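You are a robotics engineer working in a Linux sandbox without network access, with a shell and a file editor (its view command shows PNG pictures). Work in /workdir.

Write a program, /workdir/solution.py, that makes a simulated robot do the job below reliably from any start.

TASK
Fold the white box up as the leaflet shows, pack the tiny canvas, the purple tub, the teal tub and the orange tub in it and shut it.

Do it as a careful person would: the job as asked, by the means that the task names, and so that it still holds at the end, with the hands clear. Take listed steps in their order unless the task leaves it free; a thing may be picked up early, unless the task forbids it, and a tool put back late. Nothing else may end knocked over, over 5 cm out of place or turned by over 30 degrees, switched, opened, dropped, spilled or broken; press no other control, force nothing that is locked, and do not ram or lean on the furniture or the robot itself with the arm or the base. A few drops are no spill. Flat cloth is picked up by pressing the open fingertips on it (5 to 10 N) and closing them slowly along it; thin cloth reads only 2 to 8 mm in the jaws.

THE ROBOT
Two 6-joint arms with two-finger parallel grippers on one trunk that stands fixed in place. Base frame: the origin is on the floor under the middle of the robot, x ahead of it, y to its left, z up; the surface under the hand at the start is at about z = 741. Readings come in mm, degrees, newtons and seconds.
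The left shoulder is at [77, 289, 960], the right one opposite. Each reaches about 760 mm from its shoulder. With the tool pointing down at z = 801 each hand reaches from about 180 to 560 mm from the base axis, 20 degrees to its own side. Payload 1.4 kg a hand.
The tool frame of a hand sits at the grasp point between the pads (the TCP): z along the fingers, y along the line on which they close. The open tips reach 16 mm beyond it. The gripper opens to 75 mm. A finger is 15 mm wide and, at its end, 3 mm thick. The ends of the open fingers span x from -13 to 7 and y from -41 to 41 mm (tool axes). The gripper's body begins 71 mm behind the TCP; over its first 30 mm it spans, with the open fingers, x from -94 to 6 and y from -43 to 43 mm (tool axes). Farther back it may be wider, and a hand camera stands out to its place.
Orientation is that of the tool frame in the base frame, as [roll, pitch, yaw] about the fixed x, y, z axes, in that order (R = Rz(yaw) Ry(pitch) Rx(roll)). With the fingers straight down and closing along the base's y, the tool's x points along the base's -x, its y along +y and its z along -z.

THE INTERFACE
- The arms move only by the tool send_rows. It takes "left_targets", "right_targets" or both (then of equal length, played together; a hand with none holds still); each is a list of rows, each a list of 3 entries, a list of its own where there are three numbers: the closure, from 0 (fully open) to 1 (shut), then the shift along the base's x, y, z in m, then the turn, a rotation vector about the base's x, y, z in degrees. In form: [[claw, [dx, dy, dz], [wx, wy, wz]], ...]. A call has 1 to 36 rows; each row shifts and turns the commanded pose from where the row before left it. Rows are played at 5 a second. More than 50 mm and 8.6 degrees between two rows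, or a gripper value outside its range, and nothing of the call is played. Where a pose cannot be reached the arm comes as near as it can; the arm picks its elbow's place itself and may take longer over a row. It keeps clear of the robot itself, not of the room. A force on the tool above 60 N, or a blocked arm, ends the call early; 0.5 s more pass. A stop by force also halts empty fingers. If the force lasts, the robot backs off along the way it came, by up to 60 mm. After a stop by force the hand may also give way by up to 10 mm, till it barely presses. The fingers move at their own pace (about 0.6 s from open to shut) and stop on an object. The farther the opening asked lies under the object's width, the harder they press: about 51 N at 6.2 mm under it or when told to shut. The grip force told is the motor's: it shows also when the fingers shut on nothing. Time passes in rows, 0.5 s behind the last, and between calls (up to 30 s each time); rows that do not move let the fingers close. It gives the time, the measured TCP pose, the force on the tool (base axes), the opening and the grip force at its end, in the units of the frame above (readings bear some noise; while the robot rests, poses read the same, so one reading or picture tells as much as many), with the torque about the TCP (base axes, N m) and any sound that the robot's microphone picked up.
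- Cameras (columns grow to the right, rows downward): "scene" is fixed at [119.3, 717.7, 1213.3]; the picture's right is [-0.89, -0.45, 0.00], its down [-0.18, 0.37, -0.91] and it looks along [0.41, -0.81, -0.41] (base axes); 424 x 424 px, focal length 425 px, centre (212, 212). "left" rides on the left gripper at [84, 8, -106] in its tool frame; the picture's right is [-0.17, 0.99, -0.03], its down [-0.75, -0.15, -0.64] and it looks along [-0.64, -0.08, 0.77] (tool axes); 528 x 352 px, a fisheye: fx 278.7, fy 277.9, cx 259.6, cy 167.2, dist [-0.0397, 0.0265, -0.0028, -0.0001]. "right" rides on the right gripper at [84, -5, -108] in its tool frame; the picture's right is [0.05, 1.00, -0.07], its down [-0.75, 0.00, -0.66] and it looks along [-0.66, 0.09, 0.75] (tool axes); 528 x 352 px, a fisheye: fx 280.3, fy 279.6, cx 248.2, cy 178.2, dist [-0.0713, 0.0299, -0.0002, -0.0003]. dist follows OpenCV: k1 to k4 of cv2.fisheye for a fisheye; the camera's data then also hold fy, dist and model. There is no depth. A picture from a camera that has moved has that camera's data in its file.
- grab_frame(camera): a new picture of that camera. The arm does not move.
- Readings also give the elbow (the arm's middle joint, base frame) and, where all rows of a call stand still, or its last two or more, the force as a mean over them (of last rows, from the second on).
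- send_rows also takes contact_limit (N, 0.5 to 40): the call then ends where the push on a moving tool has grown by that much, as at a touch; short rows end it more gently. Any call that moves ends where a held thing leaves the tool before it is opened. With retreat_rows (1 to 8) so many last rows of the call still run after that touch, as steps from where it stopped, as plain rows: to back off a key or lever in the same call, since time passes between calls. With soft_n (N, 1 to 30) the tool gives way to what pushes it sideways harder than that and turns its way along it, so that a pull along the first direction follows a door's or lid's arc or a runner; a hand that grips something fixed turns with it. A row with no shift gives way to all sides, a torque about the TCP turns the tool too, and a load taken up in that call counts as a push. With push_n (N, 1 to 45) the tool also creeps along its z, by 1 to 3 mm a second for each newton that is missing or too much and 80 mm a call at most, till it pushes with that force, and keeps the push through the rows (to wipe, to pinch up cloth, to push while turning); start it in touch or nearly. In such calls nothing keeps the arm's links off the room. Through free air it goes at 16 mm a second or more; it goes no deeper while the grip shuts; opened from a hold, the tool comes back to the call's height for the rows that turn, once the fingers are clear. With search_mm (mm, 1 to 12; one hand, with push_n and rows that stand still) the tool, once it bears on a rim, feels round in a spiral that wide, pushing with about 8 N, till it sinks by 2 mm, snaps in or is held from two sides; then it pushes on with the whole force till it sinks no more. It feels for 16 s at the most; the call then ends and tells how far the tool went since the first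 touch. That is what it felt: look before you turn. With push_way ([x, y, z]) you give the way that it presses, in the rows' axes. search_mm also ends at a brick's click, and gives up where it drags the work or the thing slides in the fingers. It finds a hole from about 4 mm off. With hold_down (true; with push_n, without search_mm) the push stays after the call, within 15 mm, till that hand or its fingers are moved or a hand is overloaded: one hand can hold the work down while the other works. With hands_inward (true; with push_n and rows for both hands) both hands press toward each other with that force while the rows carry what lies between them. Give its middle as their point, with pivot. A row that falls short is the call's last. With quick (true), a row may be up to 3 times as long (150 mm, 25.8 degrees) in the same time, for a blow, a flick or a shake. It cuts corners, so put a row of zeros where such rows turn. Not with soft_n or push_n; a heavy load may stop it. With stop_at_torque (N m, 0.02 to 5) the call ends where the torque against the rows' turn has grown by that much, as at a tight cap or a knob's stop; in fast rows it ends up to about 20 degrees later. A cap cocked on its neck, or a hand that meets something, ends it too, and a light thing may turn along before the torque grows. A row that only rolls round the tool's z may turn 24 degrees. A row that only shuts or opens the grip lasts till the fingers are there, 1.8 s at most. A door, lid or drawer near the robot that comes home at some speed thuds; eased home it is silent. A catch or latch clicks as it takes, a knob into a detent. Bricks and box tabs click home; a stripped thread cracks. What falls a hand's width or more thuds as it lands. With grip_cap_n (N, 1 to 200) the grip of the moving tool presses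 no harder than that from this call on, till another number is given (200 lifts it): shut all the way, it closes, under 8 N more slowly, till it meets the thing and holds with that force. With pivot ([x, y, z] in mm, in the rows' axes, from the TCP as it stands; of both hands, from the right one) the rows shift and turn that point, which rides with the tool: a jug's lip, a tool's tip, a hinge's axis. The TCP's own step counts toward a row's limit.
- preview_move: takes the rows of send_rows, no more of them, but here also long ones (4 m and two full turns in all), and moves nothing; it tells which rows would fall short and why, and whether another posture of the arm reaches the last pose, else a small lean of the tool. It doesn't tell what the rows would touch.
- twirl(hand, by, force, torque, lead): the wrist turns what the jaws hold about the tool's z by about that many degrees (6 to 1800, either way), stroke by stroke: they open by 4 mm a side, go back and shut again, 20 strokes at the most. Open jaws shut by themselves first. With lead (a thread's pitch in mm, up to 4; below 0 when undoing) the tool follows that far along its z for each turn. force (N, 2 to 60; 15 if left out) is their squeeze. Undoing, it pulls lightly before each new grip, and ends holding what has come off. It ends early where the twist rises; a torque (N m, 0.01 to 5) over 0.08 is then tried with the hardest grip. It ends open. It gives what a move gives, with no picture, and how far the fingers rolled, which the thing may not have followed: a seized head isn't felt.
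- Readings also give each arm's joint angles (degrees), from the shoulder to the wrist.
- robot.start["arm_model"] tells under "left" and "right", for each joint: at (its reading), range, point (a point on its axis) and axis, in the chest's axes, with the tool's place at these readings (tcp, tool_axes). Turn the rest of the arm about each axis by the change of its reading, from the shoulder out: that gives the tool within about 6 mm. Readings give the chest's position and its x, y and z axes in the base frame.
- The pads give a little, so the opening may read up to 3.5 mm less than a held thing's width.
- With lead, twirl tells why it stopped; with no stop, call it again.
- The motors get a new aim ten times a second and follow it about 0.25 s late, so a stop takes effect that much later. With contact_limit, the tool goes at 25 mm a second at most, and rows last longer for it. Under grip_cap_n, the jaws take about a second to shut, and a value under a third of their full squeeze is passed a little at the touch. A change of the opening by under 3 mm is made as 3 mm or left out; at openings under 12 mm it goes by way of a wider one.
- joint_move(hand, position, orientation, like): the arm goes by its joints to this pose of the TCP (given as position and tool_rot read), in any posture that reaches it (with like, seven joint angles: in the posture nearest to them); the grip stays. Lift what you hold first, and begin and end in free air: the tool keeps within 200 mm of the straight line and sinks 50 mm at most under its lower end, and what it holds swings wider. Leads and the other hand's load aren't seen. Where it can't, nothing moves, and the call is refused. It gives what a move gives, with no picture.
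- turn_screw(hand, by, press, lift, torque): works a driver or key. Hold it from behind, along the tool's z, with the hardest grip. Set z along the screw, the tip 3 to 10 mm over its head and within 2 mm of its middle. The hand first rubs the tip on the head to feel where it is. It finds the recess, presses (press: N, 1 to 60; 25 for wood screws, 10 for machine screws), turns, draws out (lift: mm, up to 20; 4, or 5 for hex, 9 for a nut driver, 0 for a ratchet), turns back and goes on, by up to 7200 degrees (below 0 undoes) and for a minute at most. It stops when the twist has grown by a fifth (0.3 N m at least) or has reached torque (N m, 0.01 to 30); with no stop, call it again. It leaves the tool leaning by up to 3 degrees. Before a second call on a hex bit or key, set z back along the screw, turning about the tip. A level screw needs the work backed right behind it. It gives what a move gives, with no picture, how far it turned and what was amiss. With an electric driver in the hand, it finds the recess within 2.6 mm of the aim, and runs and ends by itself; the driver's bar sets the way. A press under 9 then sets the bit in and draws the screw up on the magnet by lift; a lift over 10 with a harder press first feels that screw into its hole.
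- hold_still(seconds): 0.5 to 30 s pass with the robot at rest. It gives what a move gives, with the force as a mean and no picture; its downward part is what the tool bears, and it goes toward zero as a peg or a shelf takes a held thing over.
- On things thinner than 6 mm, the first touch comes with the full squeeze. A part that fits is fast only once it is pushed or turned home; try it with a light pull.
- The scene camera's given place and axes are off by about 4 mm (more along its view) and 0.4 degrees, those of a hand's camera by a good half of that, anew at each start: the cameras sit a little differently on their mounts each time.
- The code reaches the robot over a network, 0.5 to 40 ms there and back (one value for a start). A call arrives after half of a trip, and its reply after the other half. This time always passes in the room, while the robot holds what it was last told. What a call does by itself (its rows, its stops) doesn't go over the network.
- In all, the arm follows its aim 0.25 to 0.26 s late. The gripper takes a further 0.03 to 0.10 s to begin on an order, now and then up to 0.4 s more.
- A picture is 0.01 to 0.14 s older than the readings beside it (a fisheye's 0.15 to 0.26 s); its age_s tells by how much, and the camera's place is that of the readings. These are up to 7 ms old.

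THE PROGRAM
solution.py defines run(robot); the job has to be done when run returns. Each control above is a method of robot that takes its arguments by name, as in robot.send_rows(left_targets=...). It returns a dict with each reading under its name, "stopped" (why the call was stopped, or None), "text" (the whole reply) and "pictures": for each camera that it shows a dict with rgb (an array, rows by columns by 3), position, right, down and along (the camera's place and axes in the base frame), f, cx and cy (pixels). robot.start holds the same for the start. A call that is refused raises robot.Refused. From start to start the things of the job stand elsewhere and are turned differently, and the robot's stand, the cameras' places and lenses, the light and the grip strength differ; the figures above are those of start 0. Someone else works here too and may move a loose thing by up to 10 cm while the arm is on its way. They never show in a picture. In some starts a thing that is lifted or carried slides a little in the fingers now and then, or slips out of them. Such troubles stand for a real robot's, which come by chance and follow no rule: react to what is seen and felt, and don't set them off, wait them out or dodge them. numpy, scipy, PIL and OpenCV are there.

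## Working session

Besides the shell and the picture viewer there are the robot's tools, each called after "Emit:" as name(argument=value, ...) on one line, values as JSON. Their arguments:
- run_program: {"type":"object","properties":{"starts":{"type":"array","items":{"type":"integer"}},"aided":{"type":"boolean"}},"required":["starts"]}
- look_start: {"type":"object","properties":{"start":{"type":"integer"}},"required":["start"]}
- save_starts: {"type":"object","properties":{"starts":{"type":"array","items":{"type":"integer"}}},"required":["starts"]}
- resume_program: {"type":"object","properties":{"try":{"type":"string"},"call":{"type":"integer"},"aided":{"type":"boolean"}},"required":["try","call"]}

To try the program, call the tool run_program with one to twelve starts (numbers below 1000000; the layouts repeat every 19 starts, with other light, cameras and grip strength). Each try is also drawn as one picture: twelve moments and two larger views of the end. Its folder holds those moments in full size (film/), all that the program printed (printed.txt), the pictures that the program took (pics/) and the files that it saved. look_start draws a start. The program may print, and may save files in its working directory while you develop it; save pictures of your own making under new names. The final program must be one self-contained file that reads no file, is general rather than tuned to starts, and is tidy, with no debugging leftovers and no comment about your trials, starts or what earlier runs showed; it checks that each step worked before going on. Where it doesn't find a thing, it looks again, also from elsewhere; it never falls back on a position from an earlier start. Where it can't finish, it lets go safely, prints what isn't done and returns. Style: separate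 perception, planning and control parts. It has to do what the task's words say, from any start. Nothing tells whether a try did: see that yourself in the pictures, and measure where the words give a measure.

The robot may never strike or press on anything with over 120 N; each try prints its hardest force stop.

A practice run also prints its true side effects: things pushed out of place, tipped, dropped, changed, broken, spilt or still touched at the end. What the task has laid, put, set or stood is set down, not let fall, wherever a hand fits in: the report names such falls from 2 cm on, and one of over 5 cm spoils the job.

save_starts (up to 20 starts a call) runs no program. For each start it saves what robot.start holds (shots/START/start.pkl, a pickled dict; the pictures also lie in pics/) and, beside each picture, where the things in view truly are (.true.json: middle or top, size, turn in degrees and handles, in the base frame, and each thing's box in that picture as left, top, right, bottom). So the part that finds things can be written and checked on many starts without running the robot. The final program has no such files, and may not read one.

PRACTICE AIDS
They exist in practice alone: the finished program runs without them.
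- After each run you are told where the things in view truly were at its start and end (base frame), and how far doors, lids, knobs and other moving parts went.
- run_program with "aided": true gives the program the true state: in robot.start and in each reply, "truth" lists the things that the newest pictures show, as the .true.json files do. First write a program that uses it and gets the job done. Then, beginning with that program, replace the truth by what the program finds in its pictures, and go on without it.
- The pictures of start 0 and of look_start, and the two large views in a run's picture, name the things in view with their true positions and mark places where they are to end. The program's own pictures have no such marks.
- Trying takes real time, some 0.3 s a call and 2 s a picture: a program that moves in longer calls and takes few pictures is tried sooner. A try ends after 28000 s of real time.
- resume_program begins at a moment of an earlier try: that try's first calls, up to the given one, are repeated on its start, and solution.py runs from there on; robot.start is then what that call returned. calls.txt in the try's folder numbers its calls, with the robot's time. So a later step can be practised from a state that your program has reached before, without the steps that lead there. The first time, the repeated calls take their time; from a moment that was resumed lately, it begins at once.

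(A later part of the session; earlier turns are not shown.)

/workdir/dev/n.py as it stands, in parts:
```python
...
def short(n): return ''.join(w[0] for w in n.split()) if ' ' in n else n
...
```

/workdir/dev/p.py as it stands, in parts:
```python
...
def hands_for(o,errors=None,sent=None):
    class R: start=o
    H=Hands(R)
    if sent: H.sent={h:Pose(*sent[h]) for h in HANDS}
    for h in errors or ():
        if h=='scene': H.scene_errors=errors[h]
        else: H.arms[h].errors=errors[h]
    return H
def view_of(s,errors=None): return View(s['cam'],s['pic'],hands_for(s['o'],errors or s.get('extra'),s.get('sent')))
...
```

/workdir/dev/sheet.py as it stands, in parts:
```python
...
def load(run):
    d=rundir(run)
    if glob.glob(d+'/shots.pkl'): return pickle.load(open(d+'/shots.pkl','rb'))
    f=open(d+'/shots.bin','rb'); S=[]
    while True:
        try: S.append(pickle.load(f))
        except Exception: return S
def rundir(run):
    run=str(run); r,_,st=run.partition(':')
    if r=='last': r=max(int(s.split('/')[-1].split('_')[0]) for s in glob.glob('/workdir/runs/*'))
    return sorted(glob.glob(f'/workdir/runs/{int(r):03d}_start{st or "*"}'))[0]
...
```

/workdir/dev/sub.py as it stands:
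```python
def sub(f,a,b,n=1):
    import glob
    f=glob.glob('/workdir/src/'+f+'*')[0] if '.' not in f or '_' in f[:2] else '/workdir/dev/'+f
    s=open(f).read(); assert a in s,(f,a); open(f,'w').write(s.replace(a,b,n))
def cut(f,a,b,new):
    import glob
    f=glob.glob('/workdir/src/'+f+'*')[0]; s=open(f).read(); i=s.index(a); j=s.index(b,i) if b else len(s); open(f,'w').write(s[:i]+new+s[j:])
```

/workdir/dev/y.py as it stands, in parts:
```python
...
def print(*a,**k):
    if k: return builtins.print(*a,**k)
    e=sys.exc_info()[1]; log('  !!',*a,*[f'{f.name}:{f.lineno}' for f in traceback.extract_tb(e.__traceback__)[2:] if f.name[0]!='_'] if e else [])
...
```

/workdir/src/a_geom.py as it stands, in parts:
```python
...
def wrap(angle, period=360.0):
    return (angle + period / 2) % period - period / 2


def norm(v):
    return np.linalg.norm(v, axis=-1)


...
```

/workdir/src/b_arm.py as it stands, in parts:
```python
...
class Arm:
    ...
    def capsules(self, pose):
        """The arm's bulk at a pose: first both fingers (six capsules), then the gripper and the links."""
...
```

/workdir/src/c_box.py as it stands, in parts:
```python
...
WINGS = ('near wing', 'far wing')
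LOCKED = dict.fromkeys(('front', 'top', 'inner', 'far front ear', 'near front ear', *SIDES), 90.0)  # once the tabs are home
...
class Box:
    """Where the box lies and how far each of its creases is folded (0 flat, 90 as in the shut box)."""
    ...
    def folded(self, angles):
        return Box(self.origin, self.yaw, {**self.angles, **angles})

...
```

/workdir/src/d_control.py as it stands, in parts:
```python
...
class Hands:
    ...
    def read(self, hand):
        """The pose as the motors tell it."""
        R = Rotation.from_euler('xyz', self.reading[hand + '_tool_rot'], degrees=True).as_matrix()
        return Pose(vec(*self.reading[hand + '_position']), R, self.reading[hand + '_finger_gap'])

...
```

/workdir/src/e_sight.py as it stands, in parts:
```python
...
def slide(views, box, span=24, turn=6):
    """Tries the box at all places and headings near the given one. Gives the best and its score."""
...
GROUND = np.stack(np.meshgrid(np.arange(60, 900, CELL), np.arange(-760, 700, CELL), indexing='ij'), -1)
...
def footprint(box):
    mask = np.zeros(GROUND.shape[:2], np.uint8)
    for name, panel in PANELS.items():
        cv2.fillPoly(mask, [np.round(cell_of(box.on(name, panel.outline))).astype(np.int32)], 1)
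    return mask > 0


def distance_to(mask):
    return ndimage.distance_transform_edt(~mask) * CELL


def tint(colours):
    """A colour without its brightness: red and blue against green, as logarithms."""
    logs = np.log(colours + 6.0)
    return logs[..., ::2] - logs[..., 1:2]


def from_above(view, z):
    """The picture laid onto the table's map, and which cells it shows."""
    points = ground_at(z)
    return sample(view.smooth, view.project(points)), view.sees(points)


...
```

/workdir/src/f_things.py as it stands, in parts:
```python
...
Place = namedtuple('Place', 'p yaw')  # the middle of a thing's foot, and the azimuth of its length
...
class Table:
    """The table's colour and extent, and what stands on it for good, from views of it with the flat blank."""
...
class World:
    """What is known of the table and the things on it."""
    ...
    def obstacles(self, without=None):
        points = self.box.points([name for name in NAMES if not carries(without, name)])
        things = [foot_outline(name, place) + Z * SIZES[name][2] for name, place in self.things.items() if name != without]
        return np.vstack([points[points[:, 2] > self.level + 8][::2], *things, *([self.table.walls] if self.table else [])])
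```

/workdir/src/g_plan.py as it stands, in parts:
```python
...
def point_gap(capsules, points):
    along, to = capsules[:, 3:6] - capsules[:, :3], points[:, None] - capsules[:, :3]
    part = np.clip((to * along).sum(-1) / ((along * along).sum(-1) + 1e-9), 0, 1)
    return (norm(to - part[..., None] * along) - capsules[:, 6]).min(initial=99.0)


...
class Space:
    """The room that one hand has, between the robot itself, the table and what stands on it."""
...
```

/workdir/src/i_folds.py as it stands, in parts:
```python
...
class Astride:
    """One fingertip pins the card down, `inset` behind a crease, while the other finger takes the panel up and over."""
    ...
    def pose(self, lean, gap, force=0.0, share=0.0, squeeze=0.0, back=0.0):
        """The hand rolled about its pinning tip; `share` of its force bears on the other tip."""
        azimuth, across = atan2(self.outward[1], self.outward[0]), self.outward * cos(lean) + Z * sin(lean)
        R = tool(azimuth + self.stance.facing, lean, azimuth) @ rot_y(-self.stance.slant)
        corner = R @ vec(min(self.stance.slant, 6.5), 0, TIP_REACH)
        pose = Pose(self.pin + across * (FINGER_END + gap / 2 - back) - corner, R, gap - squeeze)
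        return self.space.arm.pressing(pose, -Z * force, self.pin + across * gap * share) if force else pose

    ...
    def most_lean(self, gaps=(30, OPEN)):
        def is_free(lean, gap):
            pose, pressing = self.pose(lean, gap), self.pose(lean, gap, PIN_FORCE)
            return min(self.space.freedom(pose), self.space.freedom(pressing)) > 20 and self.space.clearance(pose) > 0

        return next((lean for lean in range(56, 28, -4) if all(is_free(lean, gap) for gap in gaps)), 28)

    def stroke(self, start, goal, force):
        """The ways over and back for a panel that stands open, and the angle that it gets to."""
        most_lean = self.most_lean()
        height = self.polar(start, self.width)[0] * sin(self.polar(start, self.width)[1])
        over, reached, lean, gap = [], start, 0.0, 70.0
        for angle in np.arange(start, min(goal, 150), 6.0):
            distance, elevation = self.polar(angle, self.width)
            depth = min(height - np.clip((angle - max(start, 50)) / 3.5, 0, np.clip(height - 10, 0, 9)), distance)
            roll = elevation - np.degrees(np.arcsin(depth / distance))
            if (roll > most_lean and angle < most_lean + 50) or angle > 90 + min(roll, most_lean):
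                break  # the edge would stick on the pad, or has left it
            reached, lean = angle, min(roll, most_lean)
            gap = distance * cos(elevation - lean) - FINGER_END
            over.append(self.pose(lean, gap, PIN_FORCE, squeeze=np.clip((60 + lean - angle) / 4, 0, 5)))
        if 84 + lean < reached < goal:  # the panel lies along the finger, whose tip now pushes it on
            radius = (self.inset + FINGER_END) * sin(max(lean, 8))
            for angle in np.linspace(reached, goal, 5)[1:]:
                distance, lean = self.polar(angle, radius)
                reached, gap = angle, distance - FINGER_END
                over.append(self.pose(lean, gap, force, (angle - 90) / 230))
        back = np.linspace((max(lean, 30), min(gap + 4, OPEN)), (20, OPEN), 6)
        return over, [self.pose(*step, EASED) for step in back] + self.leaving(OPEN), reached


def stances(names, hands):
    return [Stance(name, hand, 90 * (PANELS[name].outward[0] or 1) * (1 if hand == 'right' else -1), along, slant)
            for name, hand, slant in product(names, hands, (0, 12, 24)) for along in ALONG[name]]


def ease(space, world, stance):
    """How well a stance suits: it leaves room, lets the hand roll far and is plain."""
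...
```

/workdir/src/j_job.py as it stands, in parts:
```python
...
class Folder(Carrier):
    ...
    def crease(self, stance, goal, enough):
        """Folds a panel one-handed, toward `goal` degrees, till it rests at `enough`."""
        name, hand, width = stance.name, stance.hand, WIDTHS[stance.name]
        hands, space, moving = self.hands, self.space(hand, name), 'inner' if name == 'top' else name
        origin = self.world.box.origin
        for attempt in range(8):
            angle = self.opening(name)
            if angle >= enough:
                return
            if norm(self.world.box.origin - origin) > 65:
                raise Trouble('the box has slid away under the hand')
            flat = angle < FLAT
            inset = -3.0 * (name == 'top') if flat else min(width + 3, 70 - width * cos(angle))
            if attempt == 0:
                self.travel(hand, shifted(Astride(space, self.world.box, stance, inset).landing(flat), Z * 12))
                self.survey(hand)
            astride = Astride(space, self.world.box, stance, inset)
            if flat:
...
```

```bash
cd /workdir/dev; cat ../src/g_plan.py | sed -n 1,75p; grep -h "crease" ../runs/079_start*/trace.txt | awk '{split($5,a,","); split($6,b,","); if (a[2]<-150 && a[2]>-260 && a[1]<0 && (b[3]>25||a[3]>25)) print $1,$5,$6,$7,$9,$10}' | head -14
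```

```text
# ======================================================================================== planning

MAST = 110.0  # a hand stays ahead of the robot's mast


def capsule_gap(a, b):
    return (segment_distance(a[:, None, :3], a[:, None, 3:6], b[:, :3], b[:, 3:6]) - a[:, None, 6] - b[:, 6]).min()


def body_gap(capsules):
    points = np.linspace(capsules[:, :3], capsules[:, 3:6], 5)
    height = np.maximum(np.maximum(BODY[1] - points[..., 2], points[..., 2] - BODY[2]), 0)
    return (np.hypot(np.maximum(points[..., 0] - BODY[0], 0), height) - capsules[:, 6]).min()


def point_gap(capsules, points):
    along, to = capsules[:, 3:6] - capsules[:, :3], points[:, None] - capsules[:, :3]
    part = np.clip((to * along).sum(-1) / ((along * along).sum(-1) + 1e-9), 0, 1)
    return (norm(to - part[..., None] * along) - capsules[:, 6]).min(initial=99.0)


def lowest(capsules):
    return (np.minimum(capsules[:, 2], capsules[:, 5]) - capsules[:, 6]).min()


class Space:
    """The room that one hand has, between the robot itself, the table and what stands on it."""

    def __init__(self, hands, hand, obstacles, level, load=None, alone=False):
        self.arm, self.obstacles, self.level, self.load = hands.arms[hand], obstacles, level, load
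        other = hands.arms[OTHER[hand]]
        poses = [rest_pose(other, level)] if alone else [hands.aim(OTHER[hand]), hands.pose(OTHER[hand])]
        self.other = np.vstack([other.own_bulk(pose) for pose in poses])
        self.shoulder = np.r_[self.arm.base[:2], 900, self.arm.base[:2], 1030, 72][None]

    def freedom(self, pose):
        """How far a pose is from the joints' limits, the robot's body and its other arm; below 0 it can't be had."""
        asked = Pose(*self.arm.nominal(pose.p, pose.R, 2), pose.gap)
        capsules = self.arm.capsules(asked)
        return min(capsule_gap(capsules, self.other) - 5, capsule_gap(capsules[:12], self.shoulder), body_gap(capsules) - 3,
                   (self.arm.margin(asked.p, asked.R) - 1) * 10)

    def clearance(self, pose):
        """How far the arm, without its fingers, stays from the things on the table."""
        return point_gap(self.arm.capsules(pose)[6:], self.obstacles)

    def fit(self, pose):
        """The room for a hand at work, whose fingers may come close to things."""
        return min(self.freedom(pose), point_gap(self.arm.capsules(pose)[:6], self.obstacles) + 2, self.clearance(pose) - 4)

    def room(self, pose):
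        """The room for a hand on its way, with what it holds."""
        capsules = self.arm.capsules(pose)
        load = [np.r_[np.tile(pose.p + pose.R @ self.load[:3], 2), self.load[3]]] if self.load is not None else []
        return min(self.freedom(pose), point_gap(np.vstack([capsules, *load]), self.obstacles) - 12, lowest(capsules) - self.level - 12,
                   capsules[:12, [0, 3]].min() - MAST)

    def joint_way(self, start, goal):
        first, last = self.arm.joints(start.p, start.R), self.arm.joints(goal.p, goal.R)
        count = int(max(norm(goal.p - start.p) / 35, abs(last - first).max() / 7, norm(turn_of(goal.R @ start.R.T)) / 7)) + 1
        return [Pose(*self.arm.chain(q)[:2], goal.gap) for q in np.linspace(first, last, count + 1)[1:]]

    def way(self, start, goal):
        """Poses that lead up, across and down to the goal, and how much room they leave."""
        chance, arm, best = np.random.default_rng(0), self.arm, (None, -np.inf)
        for attempt in range(100):
            if attempt < 4:
                heights = [max(start.p[2], goal.p[2]) + 25 * attempt] * 2 if attempt else [start.p[2], goal.p[2]]
            else:
                heights = self.level + chance.uniform(85, 130 + 2 * attempt, 2)
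            up, over = (arm.raised(pose, z - pose.p[2]) if z > pose.p[2] else pose for pose, z in zip((start, goal), heights))
            stops = []
            if attempt > 7 and attempt % 4:
#72 -82.1,-243.5,183.4 -159.3,-232.1,183.2 g75.0/75 F0,0,-1 q48,16,0,93,47,74,-39
#430 -75.5,-224.7,1.4 -105.6,-223.9,38.9 g45.1/40 F-27,-16,46 q29,61,0,79,82,70,-70
#414 -87.1,-220.8,6.6 -113.6,-220.1,42.1 g41.3/40 F-8,2,16 q16,61,0,83,82,52,-76
#612 -82.3,-217.2,1.0 -110.2,-217.4,31.5 g38.4/39 F3,1,26 q24,63,0,76,80,63,-74
#612 -82.3,-217.2,1.0 -110.2,-217.4,31.5 g38.4/39 F3,1,26 q24,63,0,76,80,63,-74
#622 -62.0,-220.2,2.8 -97.5,-219.9,38.1 g47.1/47 F-6,-3,15 q24,63,0,72,81,65,-74
#393 -84.8,-217.3,5.5 -111.1,-217.3,40.7 g40.9/40 F-3,1,14 q22,60,0,82,84,60,-77
#401 -55.7,-217.2,3.6 -92.8,-217.6,37.1 g47.0/48 F-1,-1,19 q22,53,0,87,74,63,-74
#452 -83.2,-217.9,8.2 -108.9,-217.3,43.8 g40.9/40 F-2,-1,18 q18,61,0,83,84,54,-81
#461 -55.7,-214.9,5.8 -91.9,-214.1,40.6 g47.2/48 F0,-2,24 q18,55,0,86,76,55,-79
#435 -82.6,-217.9,6.6 -108.2,-217.3,42.6 g41.2/40 F-6,-2,16 q19,61,0,81,85,55,-81
#443 -56.4,-216.2,5.2 -88.8,-215.6,40.7 g45.1/46 F-3,0,20 q19,59,0,80,81,57,-80
#419 -79.5,-218.2,4.9 -107.1,-217.8,41.1 g42.5/41 F-3,1,16 q23,63,0,80,83,61,-77
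#480 -81.7,-223.1,5.6 -114.2,-222.8,43.6 g47.0/42 F3,2,28 q27,63,0,79,84,69,-70
```

```bash
cd /workdir/dev; python3 sheet.py 79:40 "[133,134,135]" 0.9
```

```text
(no output)
```

View /workdir/v/s.png

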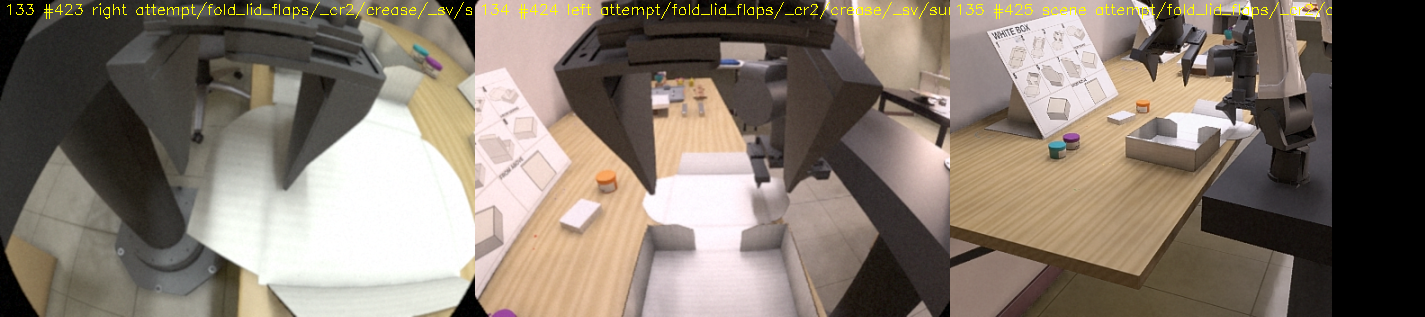

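```bash
cd /workdir/dev; ./py <<'E'
import zlib,base64
for st in ('079_start40','079_start56','079_start55','079_start52'):
    D=pickle.loads(zlib.decompress(base64.b64decode(open(f'../runs/{st}/state_fold_lid_flaps.txt').read().split()[1])))
    S=load(st.replace('_start',':').lstrip('0')); H=hands_for(S[0]['o'],D['errors'])
    W=World(); W.box=Box(*D['work']).folded({**LOCKED,'far side':90,'near side':90,'flap':60}); W.table=Table.__new__(Table); W.table.__dict__=D['table']; W.things={k:Place(*v) for k,v in D['things'].items()}
    for name in WINGS:
      sp=Space(H,'right',W.obstacles(name),W.level,alone=True)
      for s in stances([name],['right']):
        A=Astride(sp,W.box,s,5); B=Astride(sp,W.box,s,25); L=B.most_lean()
        print(st,W.box.origin[0],short(name),s.slant,L,round(ease(sp,W,s)),[[round(point_gap(sp.arm.capsules(a.pose(L,g))[i],sp.obstacles)) for i in ([1,4],[2,5],slice(6,None))] for a,g in ((A,50),(B,45),(B,15))])
E
```

```text
079_start40 370.0 nw 0 44 130 [[60, 55, 32], [63, 59, 32], [66, 59, 27]]
079_start40 370.0 nw 12 48 125 [[67, 53, 48], [69, 45, 46], [74, 45, 35]]
079_start40 370.0 nw 24 52 121 [[71, 34, 38], [71, 34, 36], [71, 34, 24]]
079_start40 370.0 fw 0 56 136 [[63, 59, 45], [69, 50, 40], [72, 50, 29]]
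079_start40 370.0 fw 12 52 130 [[68, 50, 43], [71, 41, 41], [76, 41, 30]]
079_start40 370.0 fw 24 52 111 [[70, 34, 37], [71, 34, 36], [71, 34, 25]]
079_start56 380.0 nw 0 40 126 [[60, 54, 42], [61, 58, 39], [64, 59, 33]]
079_start56 380.0 nw 12 44 120 [[67, 55, 53], [68, 51, 51], [72, 51, 41]]
079_start56 380.0 nw 24 48 123 [[71, 36, 42], [71, 36, 40], [71, 36, 30]]
079_start56 380.0 fw 0 56 136 [[63, 59, 45], [69, 50, 40], [72, 50, 29]]
079_start56 380.0 fw 12 56 133 [[68, 48, 38], [72, 37, 35], [76, 37, 23]]
079_start56 380.0 fw 24 52 118 [[70, 34, 37], [71, 34, 36], [71, 34, 25]]
079_start55 380.0 nw 0 44 130 [[60, 55, 32], [63, 59, 32], [66, 59, 27]]
079_start55 380.0 nw 12 48 129 [[67, 53, 48], [69, 45, 46], [74, 45, 35]]
079_start55 380.0 nw 24 48 126 [[71, 36, 42], [71, 36, 40], [71, 36, 30]]
079_start55 380.0 fw 0 56 136 [[63, 59, 45], [69, 50, 40], [72, 50, 29]]
079_start55 380.0 fw 12 56 131 [[68, 48, 38], [72, 37, 35], [76, 37, 23]]
079_start55 380.0 fw 24 52 117 [[70, 34, 37], [71, 34, 36], [71, 34, 25]]
079_start52 375.0 nw 0 40 127 [[60, 54, 42], [61, 58, 39], [64, 59, 33]]
079_start52 375.0 nw 12 44 121 [[67, 55, 53], [68, 51, 51], [72, 51, 41]]
079_start52 375.0 nw 24 48 124 [[71, 36, 42], [71, 36, 40], [71, 36, 30]]
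079_start52 375.0 fw 0 56 136 [[63, 59, 45], [69, 50, 40], [72, 50, 29]]
079_start52 375.0 fw 12 56 132 [[68, 48, 38], [72, 37, 35], [76, 37, 23]]
079_start52 375.0 fw 24 52 118 [[70, 34, 37], [71, 34, 36], [71, 34, 25]]
```

```bash
cd /workdir/dev; sed -n '/^fold_lid/,/^raise/p' ../runs/079_start55/log.txt | grep -oE "\* .*|[nf]w=[0-9(+)-]*|!!" | tr '\n' ' '; echo; ./tr 79 55 436 462 | grep -E "land|crease"; echo; for s in 42 49 50 52 56; do ./tr 79 $s 380 480 | grep -E "crease" | awk '{split($4,a,",");split($5,b,","); if (a[2]<-150&&a[2]>-260&&(a[1]-b[1])^2<500) print}'; done; grep -hoE "[nf]w=[7-9][0-9]" ../runs/07[29]_start*/log.txt | uniq | tr '\n' ' '
```

```text
* flap r 0 0 52 * nw r -16 12 48 nw=22 nw=82 nw=82 nw=82 nw=82 nw=82 nw=82 nw=82 !! * flap r 0 0 52 * nw r -16 0 44 nw=82 nw=82 nw=82 nw=82(+3) * fw r 16 0 56 fw=27 fw=92 
#436 land r -37,-219,-0 -115,-219,0 g74.8/75 f0 F0,0,20 
#437 crease r -40,-220,-3 -88,-220,0 g45.2/42 f13 F2,1,28 
#438 crease r -32,-217,12 -110,-217,17 g75.1/75 f0 F-2,0,0 
#443 land r -34,-219,-0 -112,-219,-0 g75.1/75 f0 F1,1,23 
#444 crease r -38,-219,-3 -88,-219,-0 g46.9/42 f10 F0,0,30 
#445 crease r -32,-217,13 -110,-217,17 g75.1/75 f0 F1,0,-2 
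#450 land r -37,-220,-0 -115,-220,0 g75.1/75 f0 F0,0,22 
#451 crease r -40,-220,-3 -91,-221,0 g47.6/42 f10 F2,1,28 
#452 crease r -33,-217,14 -111,-218,18 g75.1/75 f0 F0,-1,-1 
#458 land r -37,-220,-0 -115,-220,0 g75.1/75 f0 F0,1,21 
#459 crease r -40,-219,-3 -91,-220,0 g47.6/42 f8 F2,1,28 
#460 crease r -32,-217,14 -110,-217,18 g75.1/75 f0 F0,0,-1 

#423 crease r -55,-216,4 -67,-215,13 g12.2/8 f13 F7,0,33 
#424 crease r -55,-216,4 -67,-215,13 g12.2/8 f13 F6,0,33 
#448 crease r 54,-230,3 49,-230,-2 g4.8/6 f0 F2,2,26 
#449 crease r 55,-231,3 50,-231,-2 g4.8/6 f0 F0,2,29 
#410 crease r -43,-216,1 -64,-216,7 g18.6/18 f0 F3,0,26 
#432 crease r 56,-225,6 49,-226,-2 g8.4/9 f0 F2,0,23 
#433 crease r 57,-226,8 50,-226,0 g7.2/7 f36 F1,-1,22 
#470 crease r -47,-215,3 -69,-215,10 g20.1/19 f0 F2,-1,27 
#474 crease r 62,-226,7 54,-226,-2 g9.0/10 f0 F5,-2,22 
#475 crease r 62,-227,6 55,-227,-0 g6.7/6 f23 F-2,-2,26 
nw=85 fw=88 nw=88 fw=93 nw=88 fw=93 nw=88 fw=92 nw=90 fw=89 nw=92 fw=88 nw=90 fw=88 nw=90 fw=88 nw=90 fw=88 nw=90 fw=88 nw=90 fw=89 nw=90 fw=88 nw=90 fw=88 nw=88 fw=88 nw=88 fw=88 nw=84 fw=86 nw=90 fw=92 nw=88 fw=91 nw=86 fw=87 nw=86 nw=88 fw=88 nw=88 fw=88 nw=88 fw=91 nw=87 fw=88 nw=87 fw=88 nw=87 nw=90 fw=89 nw=91 fw=90 nw=90 fw=90 nw=89 fw=90 nw=89 fw=90 nw=89 fw=90 nw=89 fw=90 nw=89 fw=90 nw=89 fw=90 nw=89 fw=90 nw=89 fw=91 nw=90 fw=91 nw=90 fw=87 nw=92 fw=90 nw=91 fw=89 nw=90 fw=86 nw=82 fw=92 nw=91 fw=90 
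```

```bash
cd /workdir/dev; python3 - <<'E'
from sub import *
sub('i_','roll = elevation - np.degrees(np.arcsin(depth / distance))','roll = max(elevation - np.degrees(np.arcsin(depth / distance)), min(angle - 86, 24))')
sub('j_','''            if angle >= enough:
                return
            if norm''','''            if angle >= enough * (1 - attempt / 150):
                return
            if norm''')
E
sed -n '/^def find_blank/,$p' ../src/e_sight.py; python3 sheet.py 79:45 "[0,1,2,3,4,14]" 0.8
```

```text
def find_blank(views, z):
    """Looks all over the table for the flat blank: its shape in white, with wood round it."""
    whiteness = np.zeros(GROUND.shape[:2], np.float32)
    ahead = (abs(GROUND - [440, 0]) < [220, 380]).all(-1)
    for view in views:
        colours, seen = from_above(view, z)
        warmth, lit = tint(colours) @ [1, -1], seen & (colours.max(-1) > 70)
        if (lit & ahead).sum() > 2000:
            white, wood = np.percentile(warmth[lit & ahead], [5, 80])
            whiteness += lit * np.clip((white + wood - 2 * warmth) / max(wood - white, 0.3) * 2, -1, 1)
    places, middle = [], GROUND[105, 180]
    for yaw in range(-180, 180, 2):
        shape = footprint(Box((*middle, z), yaw))[5:206, 80:281]
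        pattern = (shape & (distance_to(~shape) < 30)).astype(np.float32) - (~shape & (distance_to(shape) < 26))
        match = cv2.filter2D(whiteness, -1, pattern, borderType=cv2.BORDER_CONSTANT)
        places.append((match.max(), Box((*GROUND[np.unravel_index(match.argmax(), match.shape)], z), yaw)))
    blanks = [blank for _, blank in sorted(places, key=lambda pair: -pair[0])]
    reverse = next(blank for blank in blanks if abs(wrap(blank.yaw - blanks[0].yaw)) > 90)
    return max((blanks[0], reverse), key=lambda blank: sum(slide([view], blank)[1] for view in views))


# ========================================================================= perception: calibration

SEEN_TIPS = np.array([(6.3, -38.75, 15.5), (6.3, 38.75, 15.5)])


def find_tip(view, tip):
    """The pixel of an open finger's tip, or None where its dark wedge doesn't stand out."""
    at, behind = view.lens((np.array([tip, tip + [-8, np.sign(tip[1]) * 1.5, -5]]) - view.mount[0]) @ view.mount[1])
    up = unit(behind - at)
    aside = vec(up[1], -up[0])
    columns, rows = np.meshgrid(np.arange(-24, 24.1, 0.25), np.arange(-22, 34, 0.25))
    patch = sample(view.rgb.max(2).astype(np.float32), at + columns[..., None] * aside + rows[..., None] * up)
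    patch = cv2.GaussianBlur(patch, (0, 0), 2)
    dark, light = np.percentile(patch[-40:], 15), np.median(patch[:40])
    if light < dark * 1.6 + 15:
        return None
    for _ in range(2):
        labels, _ = ndimage.label(patch < (dark + light) / 2)
        if not labels[-1].any():
            return None
        finger = labels == np.bincount(labels[-1])[1:].argmax() + 1
        width = finger.sum(1)
        end = np.argmax(width >= 8)
        if not 16 <= end < len(width) - 50:
            return None
        middle = max(int(np.flatnonzero(finger[end + 6]).mean()), 10)
        light = np.median(patch[end - 16:end - 8, middle - 10:middle + 10])
        dark = np.median(patch[end + 16:end + 32][finger[end + 16:end + 32]])
    if not (16 < width[end + 10] < 42 and 36 < width[end + 40] < 80):
        return None
    return at + columns[0][finger[end + 6]].mean() * aside + rows[end, 0] * up


class Calibration:
    """Learns the errors of the arms and cameras from pictures of the flat blank, whose shape is known."""

    def __init__(self, hands):
        self.hands, self.blanks, self.sightings, self.tips = hands, [], [], {hand: [] for hand in HANDS}

    def add(self, view):
        """Finds where a camera stands against the blank as it lies now."""
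        blank, _ = slide([view], self.blanks[-1])
        found = fit([view], blank, spreads(0.01, 0.01, dict.fromkeys(blank.loose(), 2.0)), play=(30, 5), reaches=(14, 10, 8, 6, 4, 3, 2, 2))
        if found.support < 0.55 or found.count < 45:
            return
        doubt = found.covariance[-6:, -6:] * 0.7 + np.diag([0.35] * 3 + [0.08] * 3) ** 2
        self.sightings.append((view, len(self.blanks) - 1, blank.local(found.views[0].p), blank.R.T @ found.views[0].R,
                               np.linalg.inv(np.linalg.cholesky(doubt))))
        tips = [find_tip(view, tip) for tip in SEEN_TIPS] if view.arm and view.gap > OPEN - 0.5 else [None]
        if all(tip is not None for tip in tips):
            self.tips[view.name].append((view, tips))

    def rests_on(self, views):
        """In how many of these views the blank was found."""
        return sum(sighting[0] in views for sighting in self.sightings)

    def solve(self):
        """Sets the errors that explain all sightings best, and gives the blank as it lies now."""
        parts = {'left': slice(0, 22), 'right': slice(22, 44), 'scene': slice(44, 50)}
        places = np.ravel([(*blank.origin, blank.yaw) for blank in self.blanks])
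        mean = np.r_[Arm.ERROR_MEAN, Arm.ERROR_MEAN, np.zeros(6), places]
        spread = np.r_[Arm.ERROR_SPREAD, Arm.ERROR_SPREAD, [5] * 3, [0.4] * 3, np.full(len(places), 30)]

        def misses(x):
            out, blanks = [(x - mean) / spread], [Box(place[:3], place[3]) for place in x[50:].reshape(-1, 4)]
            for view, number, p, R, weights in self.sightings:
                true_p, true_R = view.place(x[parts[view.name]])
                out.append(weights @ np.r_[true_p - blanks[number].at(*p), turn_of(true_R @ (blanks[number].R @ R).T)])
            for hand in filter(self.tips.get, HANDS):
                view, errors = self.tips[hand][0][0], x[parts[hand]]
                pixels = view.lens((SEEN_TIPS - view.mount[0] - errors[-6:-3]) @ rot(errors[-3:]) @ view.mount[1])
                out.append((pixels - np.median([tips for _, tips in self.tips[hand]], 0)).ravel() / 0.15)
            return np.concatenate(out)

        first = np.r_[self.hands.arms['left'].errors, self.hands.arms['right'].errors, self.hands.scene_errors, places]
        x = least_squares(misses, first, loss='soft_l1', f_scale=2, x_scale=spread, ftol=1e-4).x
        self.hands.arms['left'].errors, self.hands.arms['right'].errors, self.hands.scene_errors = (x[part] for part in parts.values())
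        self.blanks = [blank.moved(place[:3], place[3]) for blank, place in zip(self.blanks, x[50:].reshape(-1, 4))]
        return self.blanks[-1]
```

View /workdir/v/s.png

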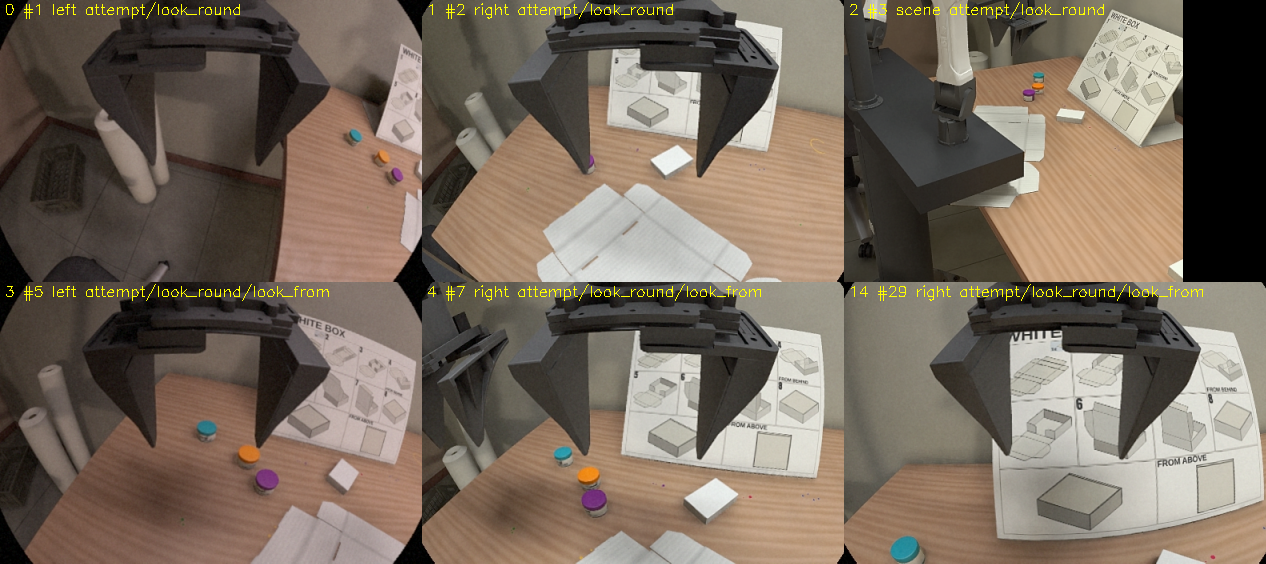

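```bash
cd /workdir/dev; sed -n '/^class World/,/^def /p' ../src/*.py | head -40; sed -n '/^def slide/,/^def swing/p;/^GROUND/,/^def find_blank/p' ../src/e_sight.py; grep -h "work" ../runs/0[67]*/log.txt | awk '{print $4}' | awk -F, '{printf "%d,%d\n",int($1/20)*20,int($2/20)*20}' | sort -u | tr '\n' ' '; ls -d ../runs/0{6,7}*/ | while read d; do [ -f $d/shots.bin ] && grep -q "^look_round" $d/log.txt 2>/dev/null && echo -n "$(basename $d | sed 's/_start/:/') "; done
```

```text
class World:
    """What is known of the table and the things on it."""

    def __init__(self):
        self.box, self.table, self.things = None, None, {}

    @property
    def level(self):
        return self.box.origin[2]

    def obstacles(self, without=None):
        points = self.box.points([name for name in NAMES if not carries(without, name)])
        things = [foot_outline(name, place) + Z * SIZES[name][2] for name, place in self.things.items() if name != without]
        return np.vstack([points[points[:, 2] > self.level + 8][::2], *things, *([self.table.walls] if self.table else [])])


# ======================================================================================== planning

MAST = 110.0  # a hand stays ahead of the robot's mast


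def capsule_gap(a, b):
def slide(views, box, span=24, turn=6):
    """Tries the box at all places and headings near the given one. Gives the best and its score."""
    grid = np.array(list(product(np.arange(-span, span + 1, 2.0), np.arange(-span, span + 1, 2.0), np.arange(-turn, turn + 0.1, 0.75))))
    scores = np.zeros(len(grid))
    for view in views:
        edges = Edges(view, box, 2 * span + 10)
        evidence = ndimage.maximum_filter1d(edges.evidence[::2], 7, axis=1)
        evidence = evidence - evidence.mean(1, keepdims=True)
        moves = np.c_[edges.pixels_per_mm[:, :2], edges.per_degree(box.origin, Z)][::2]
        columns = np.clip(((grid @ moves.T + edges.offsets[-1]) / Edges.STEP + 0.5).astype(int), 0, len(edges.offsets) - 1)
        scores += evidence[np.arange(len(moves)), columns] @ edges.weight[::2]
    x, y, yaw = grid[(scores - 0.03 * norm(grid * [1, 1, 3])).argmax()]
    return box.moved(box.origin + vec(x, y, 0), box.yaw + yaw), scores.max()


def swing(views, box, ranges, step=2.0):
GROUND = np.stack(np.meshgrid(np.arange(60, 900, CELL), np.arange(-760, 700, CELL), indexing='ij'), -1)


def ground_at(z):
    return np.dstack([GROUND, np.full(GROUND.shape[:2], z)])


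def cell_of(points):
    """The column and row in the table's map."""
    return ((points[..., :2] - GROUND[0, 0]) / CELL)[..., ::-1]


def footprint(box):
    mask = np.zeros(GROUND.shape[:2], np.uint8)
    for name, panel in PANELS.items():
        cv2.fillPoly(mask, [np.round(cell_of(box.on(name, panel.outline))).astype(np.int32)], 1)
    return mask > 0


def distance_to(mask):
    return ndimage.distance_transform_edt(~mask) * CELL


def tint(colours):
    """A colour without its brightness: red and blue against green, as logarithms."""
    logs = np.log(colours + 6.0)
    return logs[..., ::2] - logs[..., 1:2]


def from_above(view, z):
    """The picture laid onto the table's map, and which cells it shows."""
    points = ground_at(z)
    return sample(view.smooth, view.project(points)), view.sees(points)


def shows_shut(views, box):
    """Whether two views from opposite sides show the lid's print at the same place, level with the tray's rim."""
    def likeness(z):
        points = np.array([box.at(x, y, z) for x, y in product(range(-69, 70, 3), repeat=2)])
        points = points[views[0].sees(points) & views[1].sees(points)]
        a, b = (tints - tints.mean(0) for tints in (tint(sample(view.smooth, view.project(points))) for view in views))
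        return (a * b).sum() / np.sqrt((a * a).sum() * (b * b).sum() + 1)

    return max(map(likeness, range(48, 56))) > 0.5


def find_blank(views, z):
0,0 260,-140 260,-40 260,100 260,80 280,60 320,-40 320,0 340,-120 340,120 360,-60 360,120 380,120 380,180 380,260 380,80 400,0 400,260 400,40 420,0 460,20 061:0 061:11 061:2 061:4 064:0 064:11 064:2 064:4 065:1 065:15 065:2 065:7 065:9 066:0 066:1 066:15 066:4 066:7 068:19 068:21 068:22 068:24 068:26 068:28 068:29 068:32 072:20 072:25 072:26 072:27 072:30 072:31 072:32 072:33 072:34 072:35 072:36 072:37 079:40 079:41 079:42 079:43 079:45 079:49 079:50 079:52 079:55 079:56 
```

```bash
cd /workdir/dev; python3 - <<'E'
from sub import *
cut('e_','def find_blank','# ======','''def blank_candidates(views, z):
    """The likeliest places of the flat blank: its shape in white, with wood round it."""
    whiteness, count = np.zeros((2, *GROUND.shape[:2]), np.float32)
    ahead = (abs(GROUND - [440, 0]) < [220, 380]).all(-1)
    for view in views:
        colours, seen = from_above(view, z)
        warmth, lit = tint(colours) @ [1, -1], seen & (colours.max(-1) > 70)
        if (lit & ahead).sum() > 2000:
            white, wood = np.percentile(warmth[lit & ahead], [5, 80])
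            whiteness += lit * np.clip((white + wood - 2 * warmth) / max(wood - white, 0.3) * 2, -1, 1)
            count += lit
    whiteness /= count + 1
    places, middle = [], GROUND[105, 180]
    for yaw in range(-180, 180, 2):
        shape = footprint(Box((*middle, z), yaw))[5:206, 80:281]
        pattern = (shape & (distance_to(~shape) < 30)).astype(np.float32) - (~shape & (distance_to(shape) < 26))
        match = cv2.filter2D(whiteness, -1, pattern, borderType=cv2.BORDER_CONSTANT) * (GROUND[..., 0] < 600)
        places.append((match.max(), Box((*GROUND[np.unravel_index(match.argmax(), match.shape)], z), yaw)))
    blanks = []
    for _, blank in sorted(places, key=lambda pair: -pair[0]):
        if all(norm(blank.origin - other.origin) > 80 or abs(wrap(blank.yaw - other.yaw)) > 20 for other in blanks):
            blanks.append(blank)
    return blanks[:5]


def find_blank(views, z):
    """Looks all over the table for the flat blank."""
    return max(blank_candidates(views, z), key=lambda blank: sum(slide([view], blank)[1] for view in views))


''')
E
cat > fb.py <<'E'
exec(open('/workdir/dev/p.py').read())
for st in sys.argv[1:]:
    f=open(rundir(st)+'/shots.bin','rb'); S=[pickle.load(f) for _ in range(17)]; S=[s for s in S if 'look_round' in s['tag']][:13]
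    V=[view_of(s,{'scene':np.zeros(6)}) for s in S]; tb=Box(*S[-1]['box'][:2]); t=time.time()
    C=blank_candidates(V,741.); sc=[sum(slide([v],b)[1] for v in V) for b in C]; b=C[int(np.argmax(sc))]
    print(st,np.argmax(sc),np.round((b.origin-tb.origin)).astype(int),round(wrap(b.yaw-tb.yaw)),f'{sorted(sc)[-1]/sorted(sc)[-2]:.1f}',f'{time.time()-t:.0f}s',end=' | ',flush=True)
E
(python3 fb.py 79:45 79:40 79:41 79:42 79:43 79:49 79:50 79:52 79:55 79:56 68:19 68:26 68:28 68:29 65:7 > /tmp/a.txt 2>&1 & python3 fb.py 72:20 72:25 72:26 72:27 72:30 72:31 72:32 72:33 72:34 72:35 72:36 72:37 68:21 68:22 68:24 >/tmp/b.txt 2>&1; wait); cat /tmp/a.txt /tmp/b.txt
```

```text
79:45 0 [-17 -19  -1] -3 1.6 8s | 79:40 0 [ 19 -21  -8] -1 1.4 11s | 79:41 0 [-10   1   7] -2 1.6 9s | 79:42 0 [-1 25  0] -2 1.7 9s | 79:43 0 [13  5  8] 1 1.9 9s | 79:49 0 [-3 -4 -6] 0 1.9 9s | 79:50 0 [  3 -17  -4] 1 1.7 8s | 79:52 0 [ 2 -7 -7] 0 1.7 9s | 79:55 0 [-2  6  4] 0 1.9 9s | 79:56 0 [-3  4 10] -2 1.6 8s | 68:19 0 [ 5 -2  0] 0 1.9 9s | 68:26 1 [-9  1 -1] 1 1.6 7s | 68:28 0 [ 5 -4 -4] -2 2.0 9s | 68:29 0 [-2 -1  8] -1 2.0 8s | 65:7 0 [ -5 -11  -1] 5 1.5 7s | 72:20 0 [ 5  6 -9] 2 1.9 9s | 72:25 0 [ 3  8 -5] 2 1.8 10s | 72:26 1 [-9  1 -1] 1 1.6 7s | 72:27 0 [  6 -10  -9] 0 1.6 8s | 72:30 0 [ 1 -4 -6] 0 1.8 9s | 72:31 0 [ 3 -9 -4] 1 1.7 8s | 72:32 0 [ -8 -16   4] 3 1.7 8s | 72:33 0 [  2 -15  -7] 0 1.7 9s | 72:34 0 [-4  1 -2] -3 2.0 12s | 72:35 0 [16  1 -2] -4 1.6 7s | 72:36 0 [-2  6  4] 0 2.0 9s | 72:37 0 [ 1 -4 10] -2 1.7 8s | 68:21 0 [15 -1 -8] -3 1.5 9s | 68:22 0 [-2 -3  7] -2 1.6 8s | 68:24 0 [21  5  8] -3 1.6 9s | 
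```

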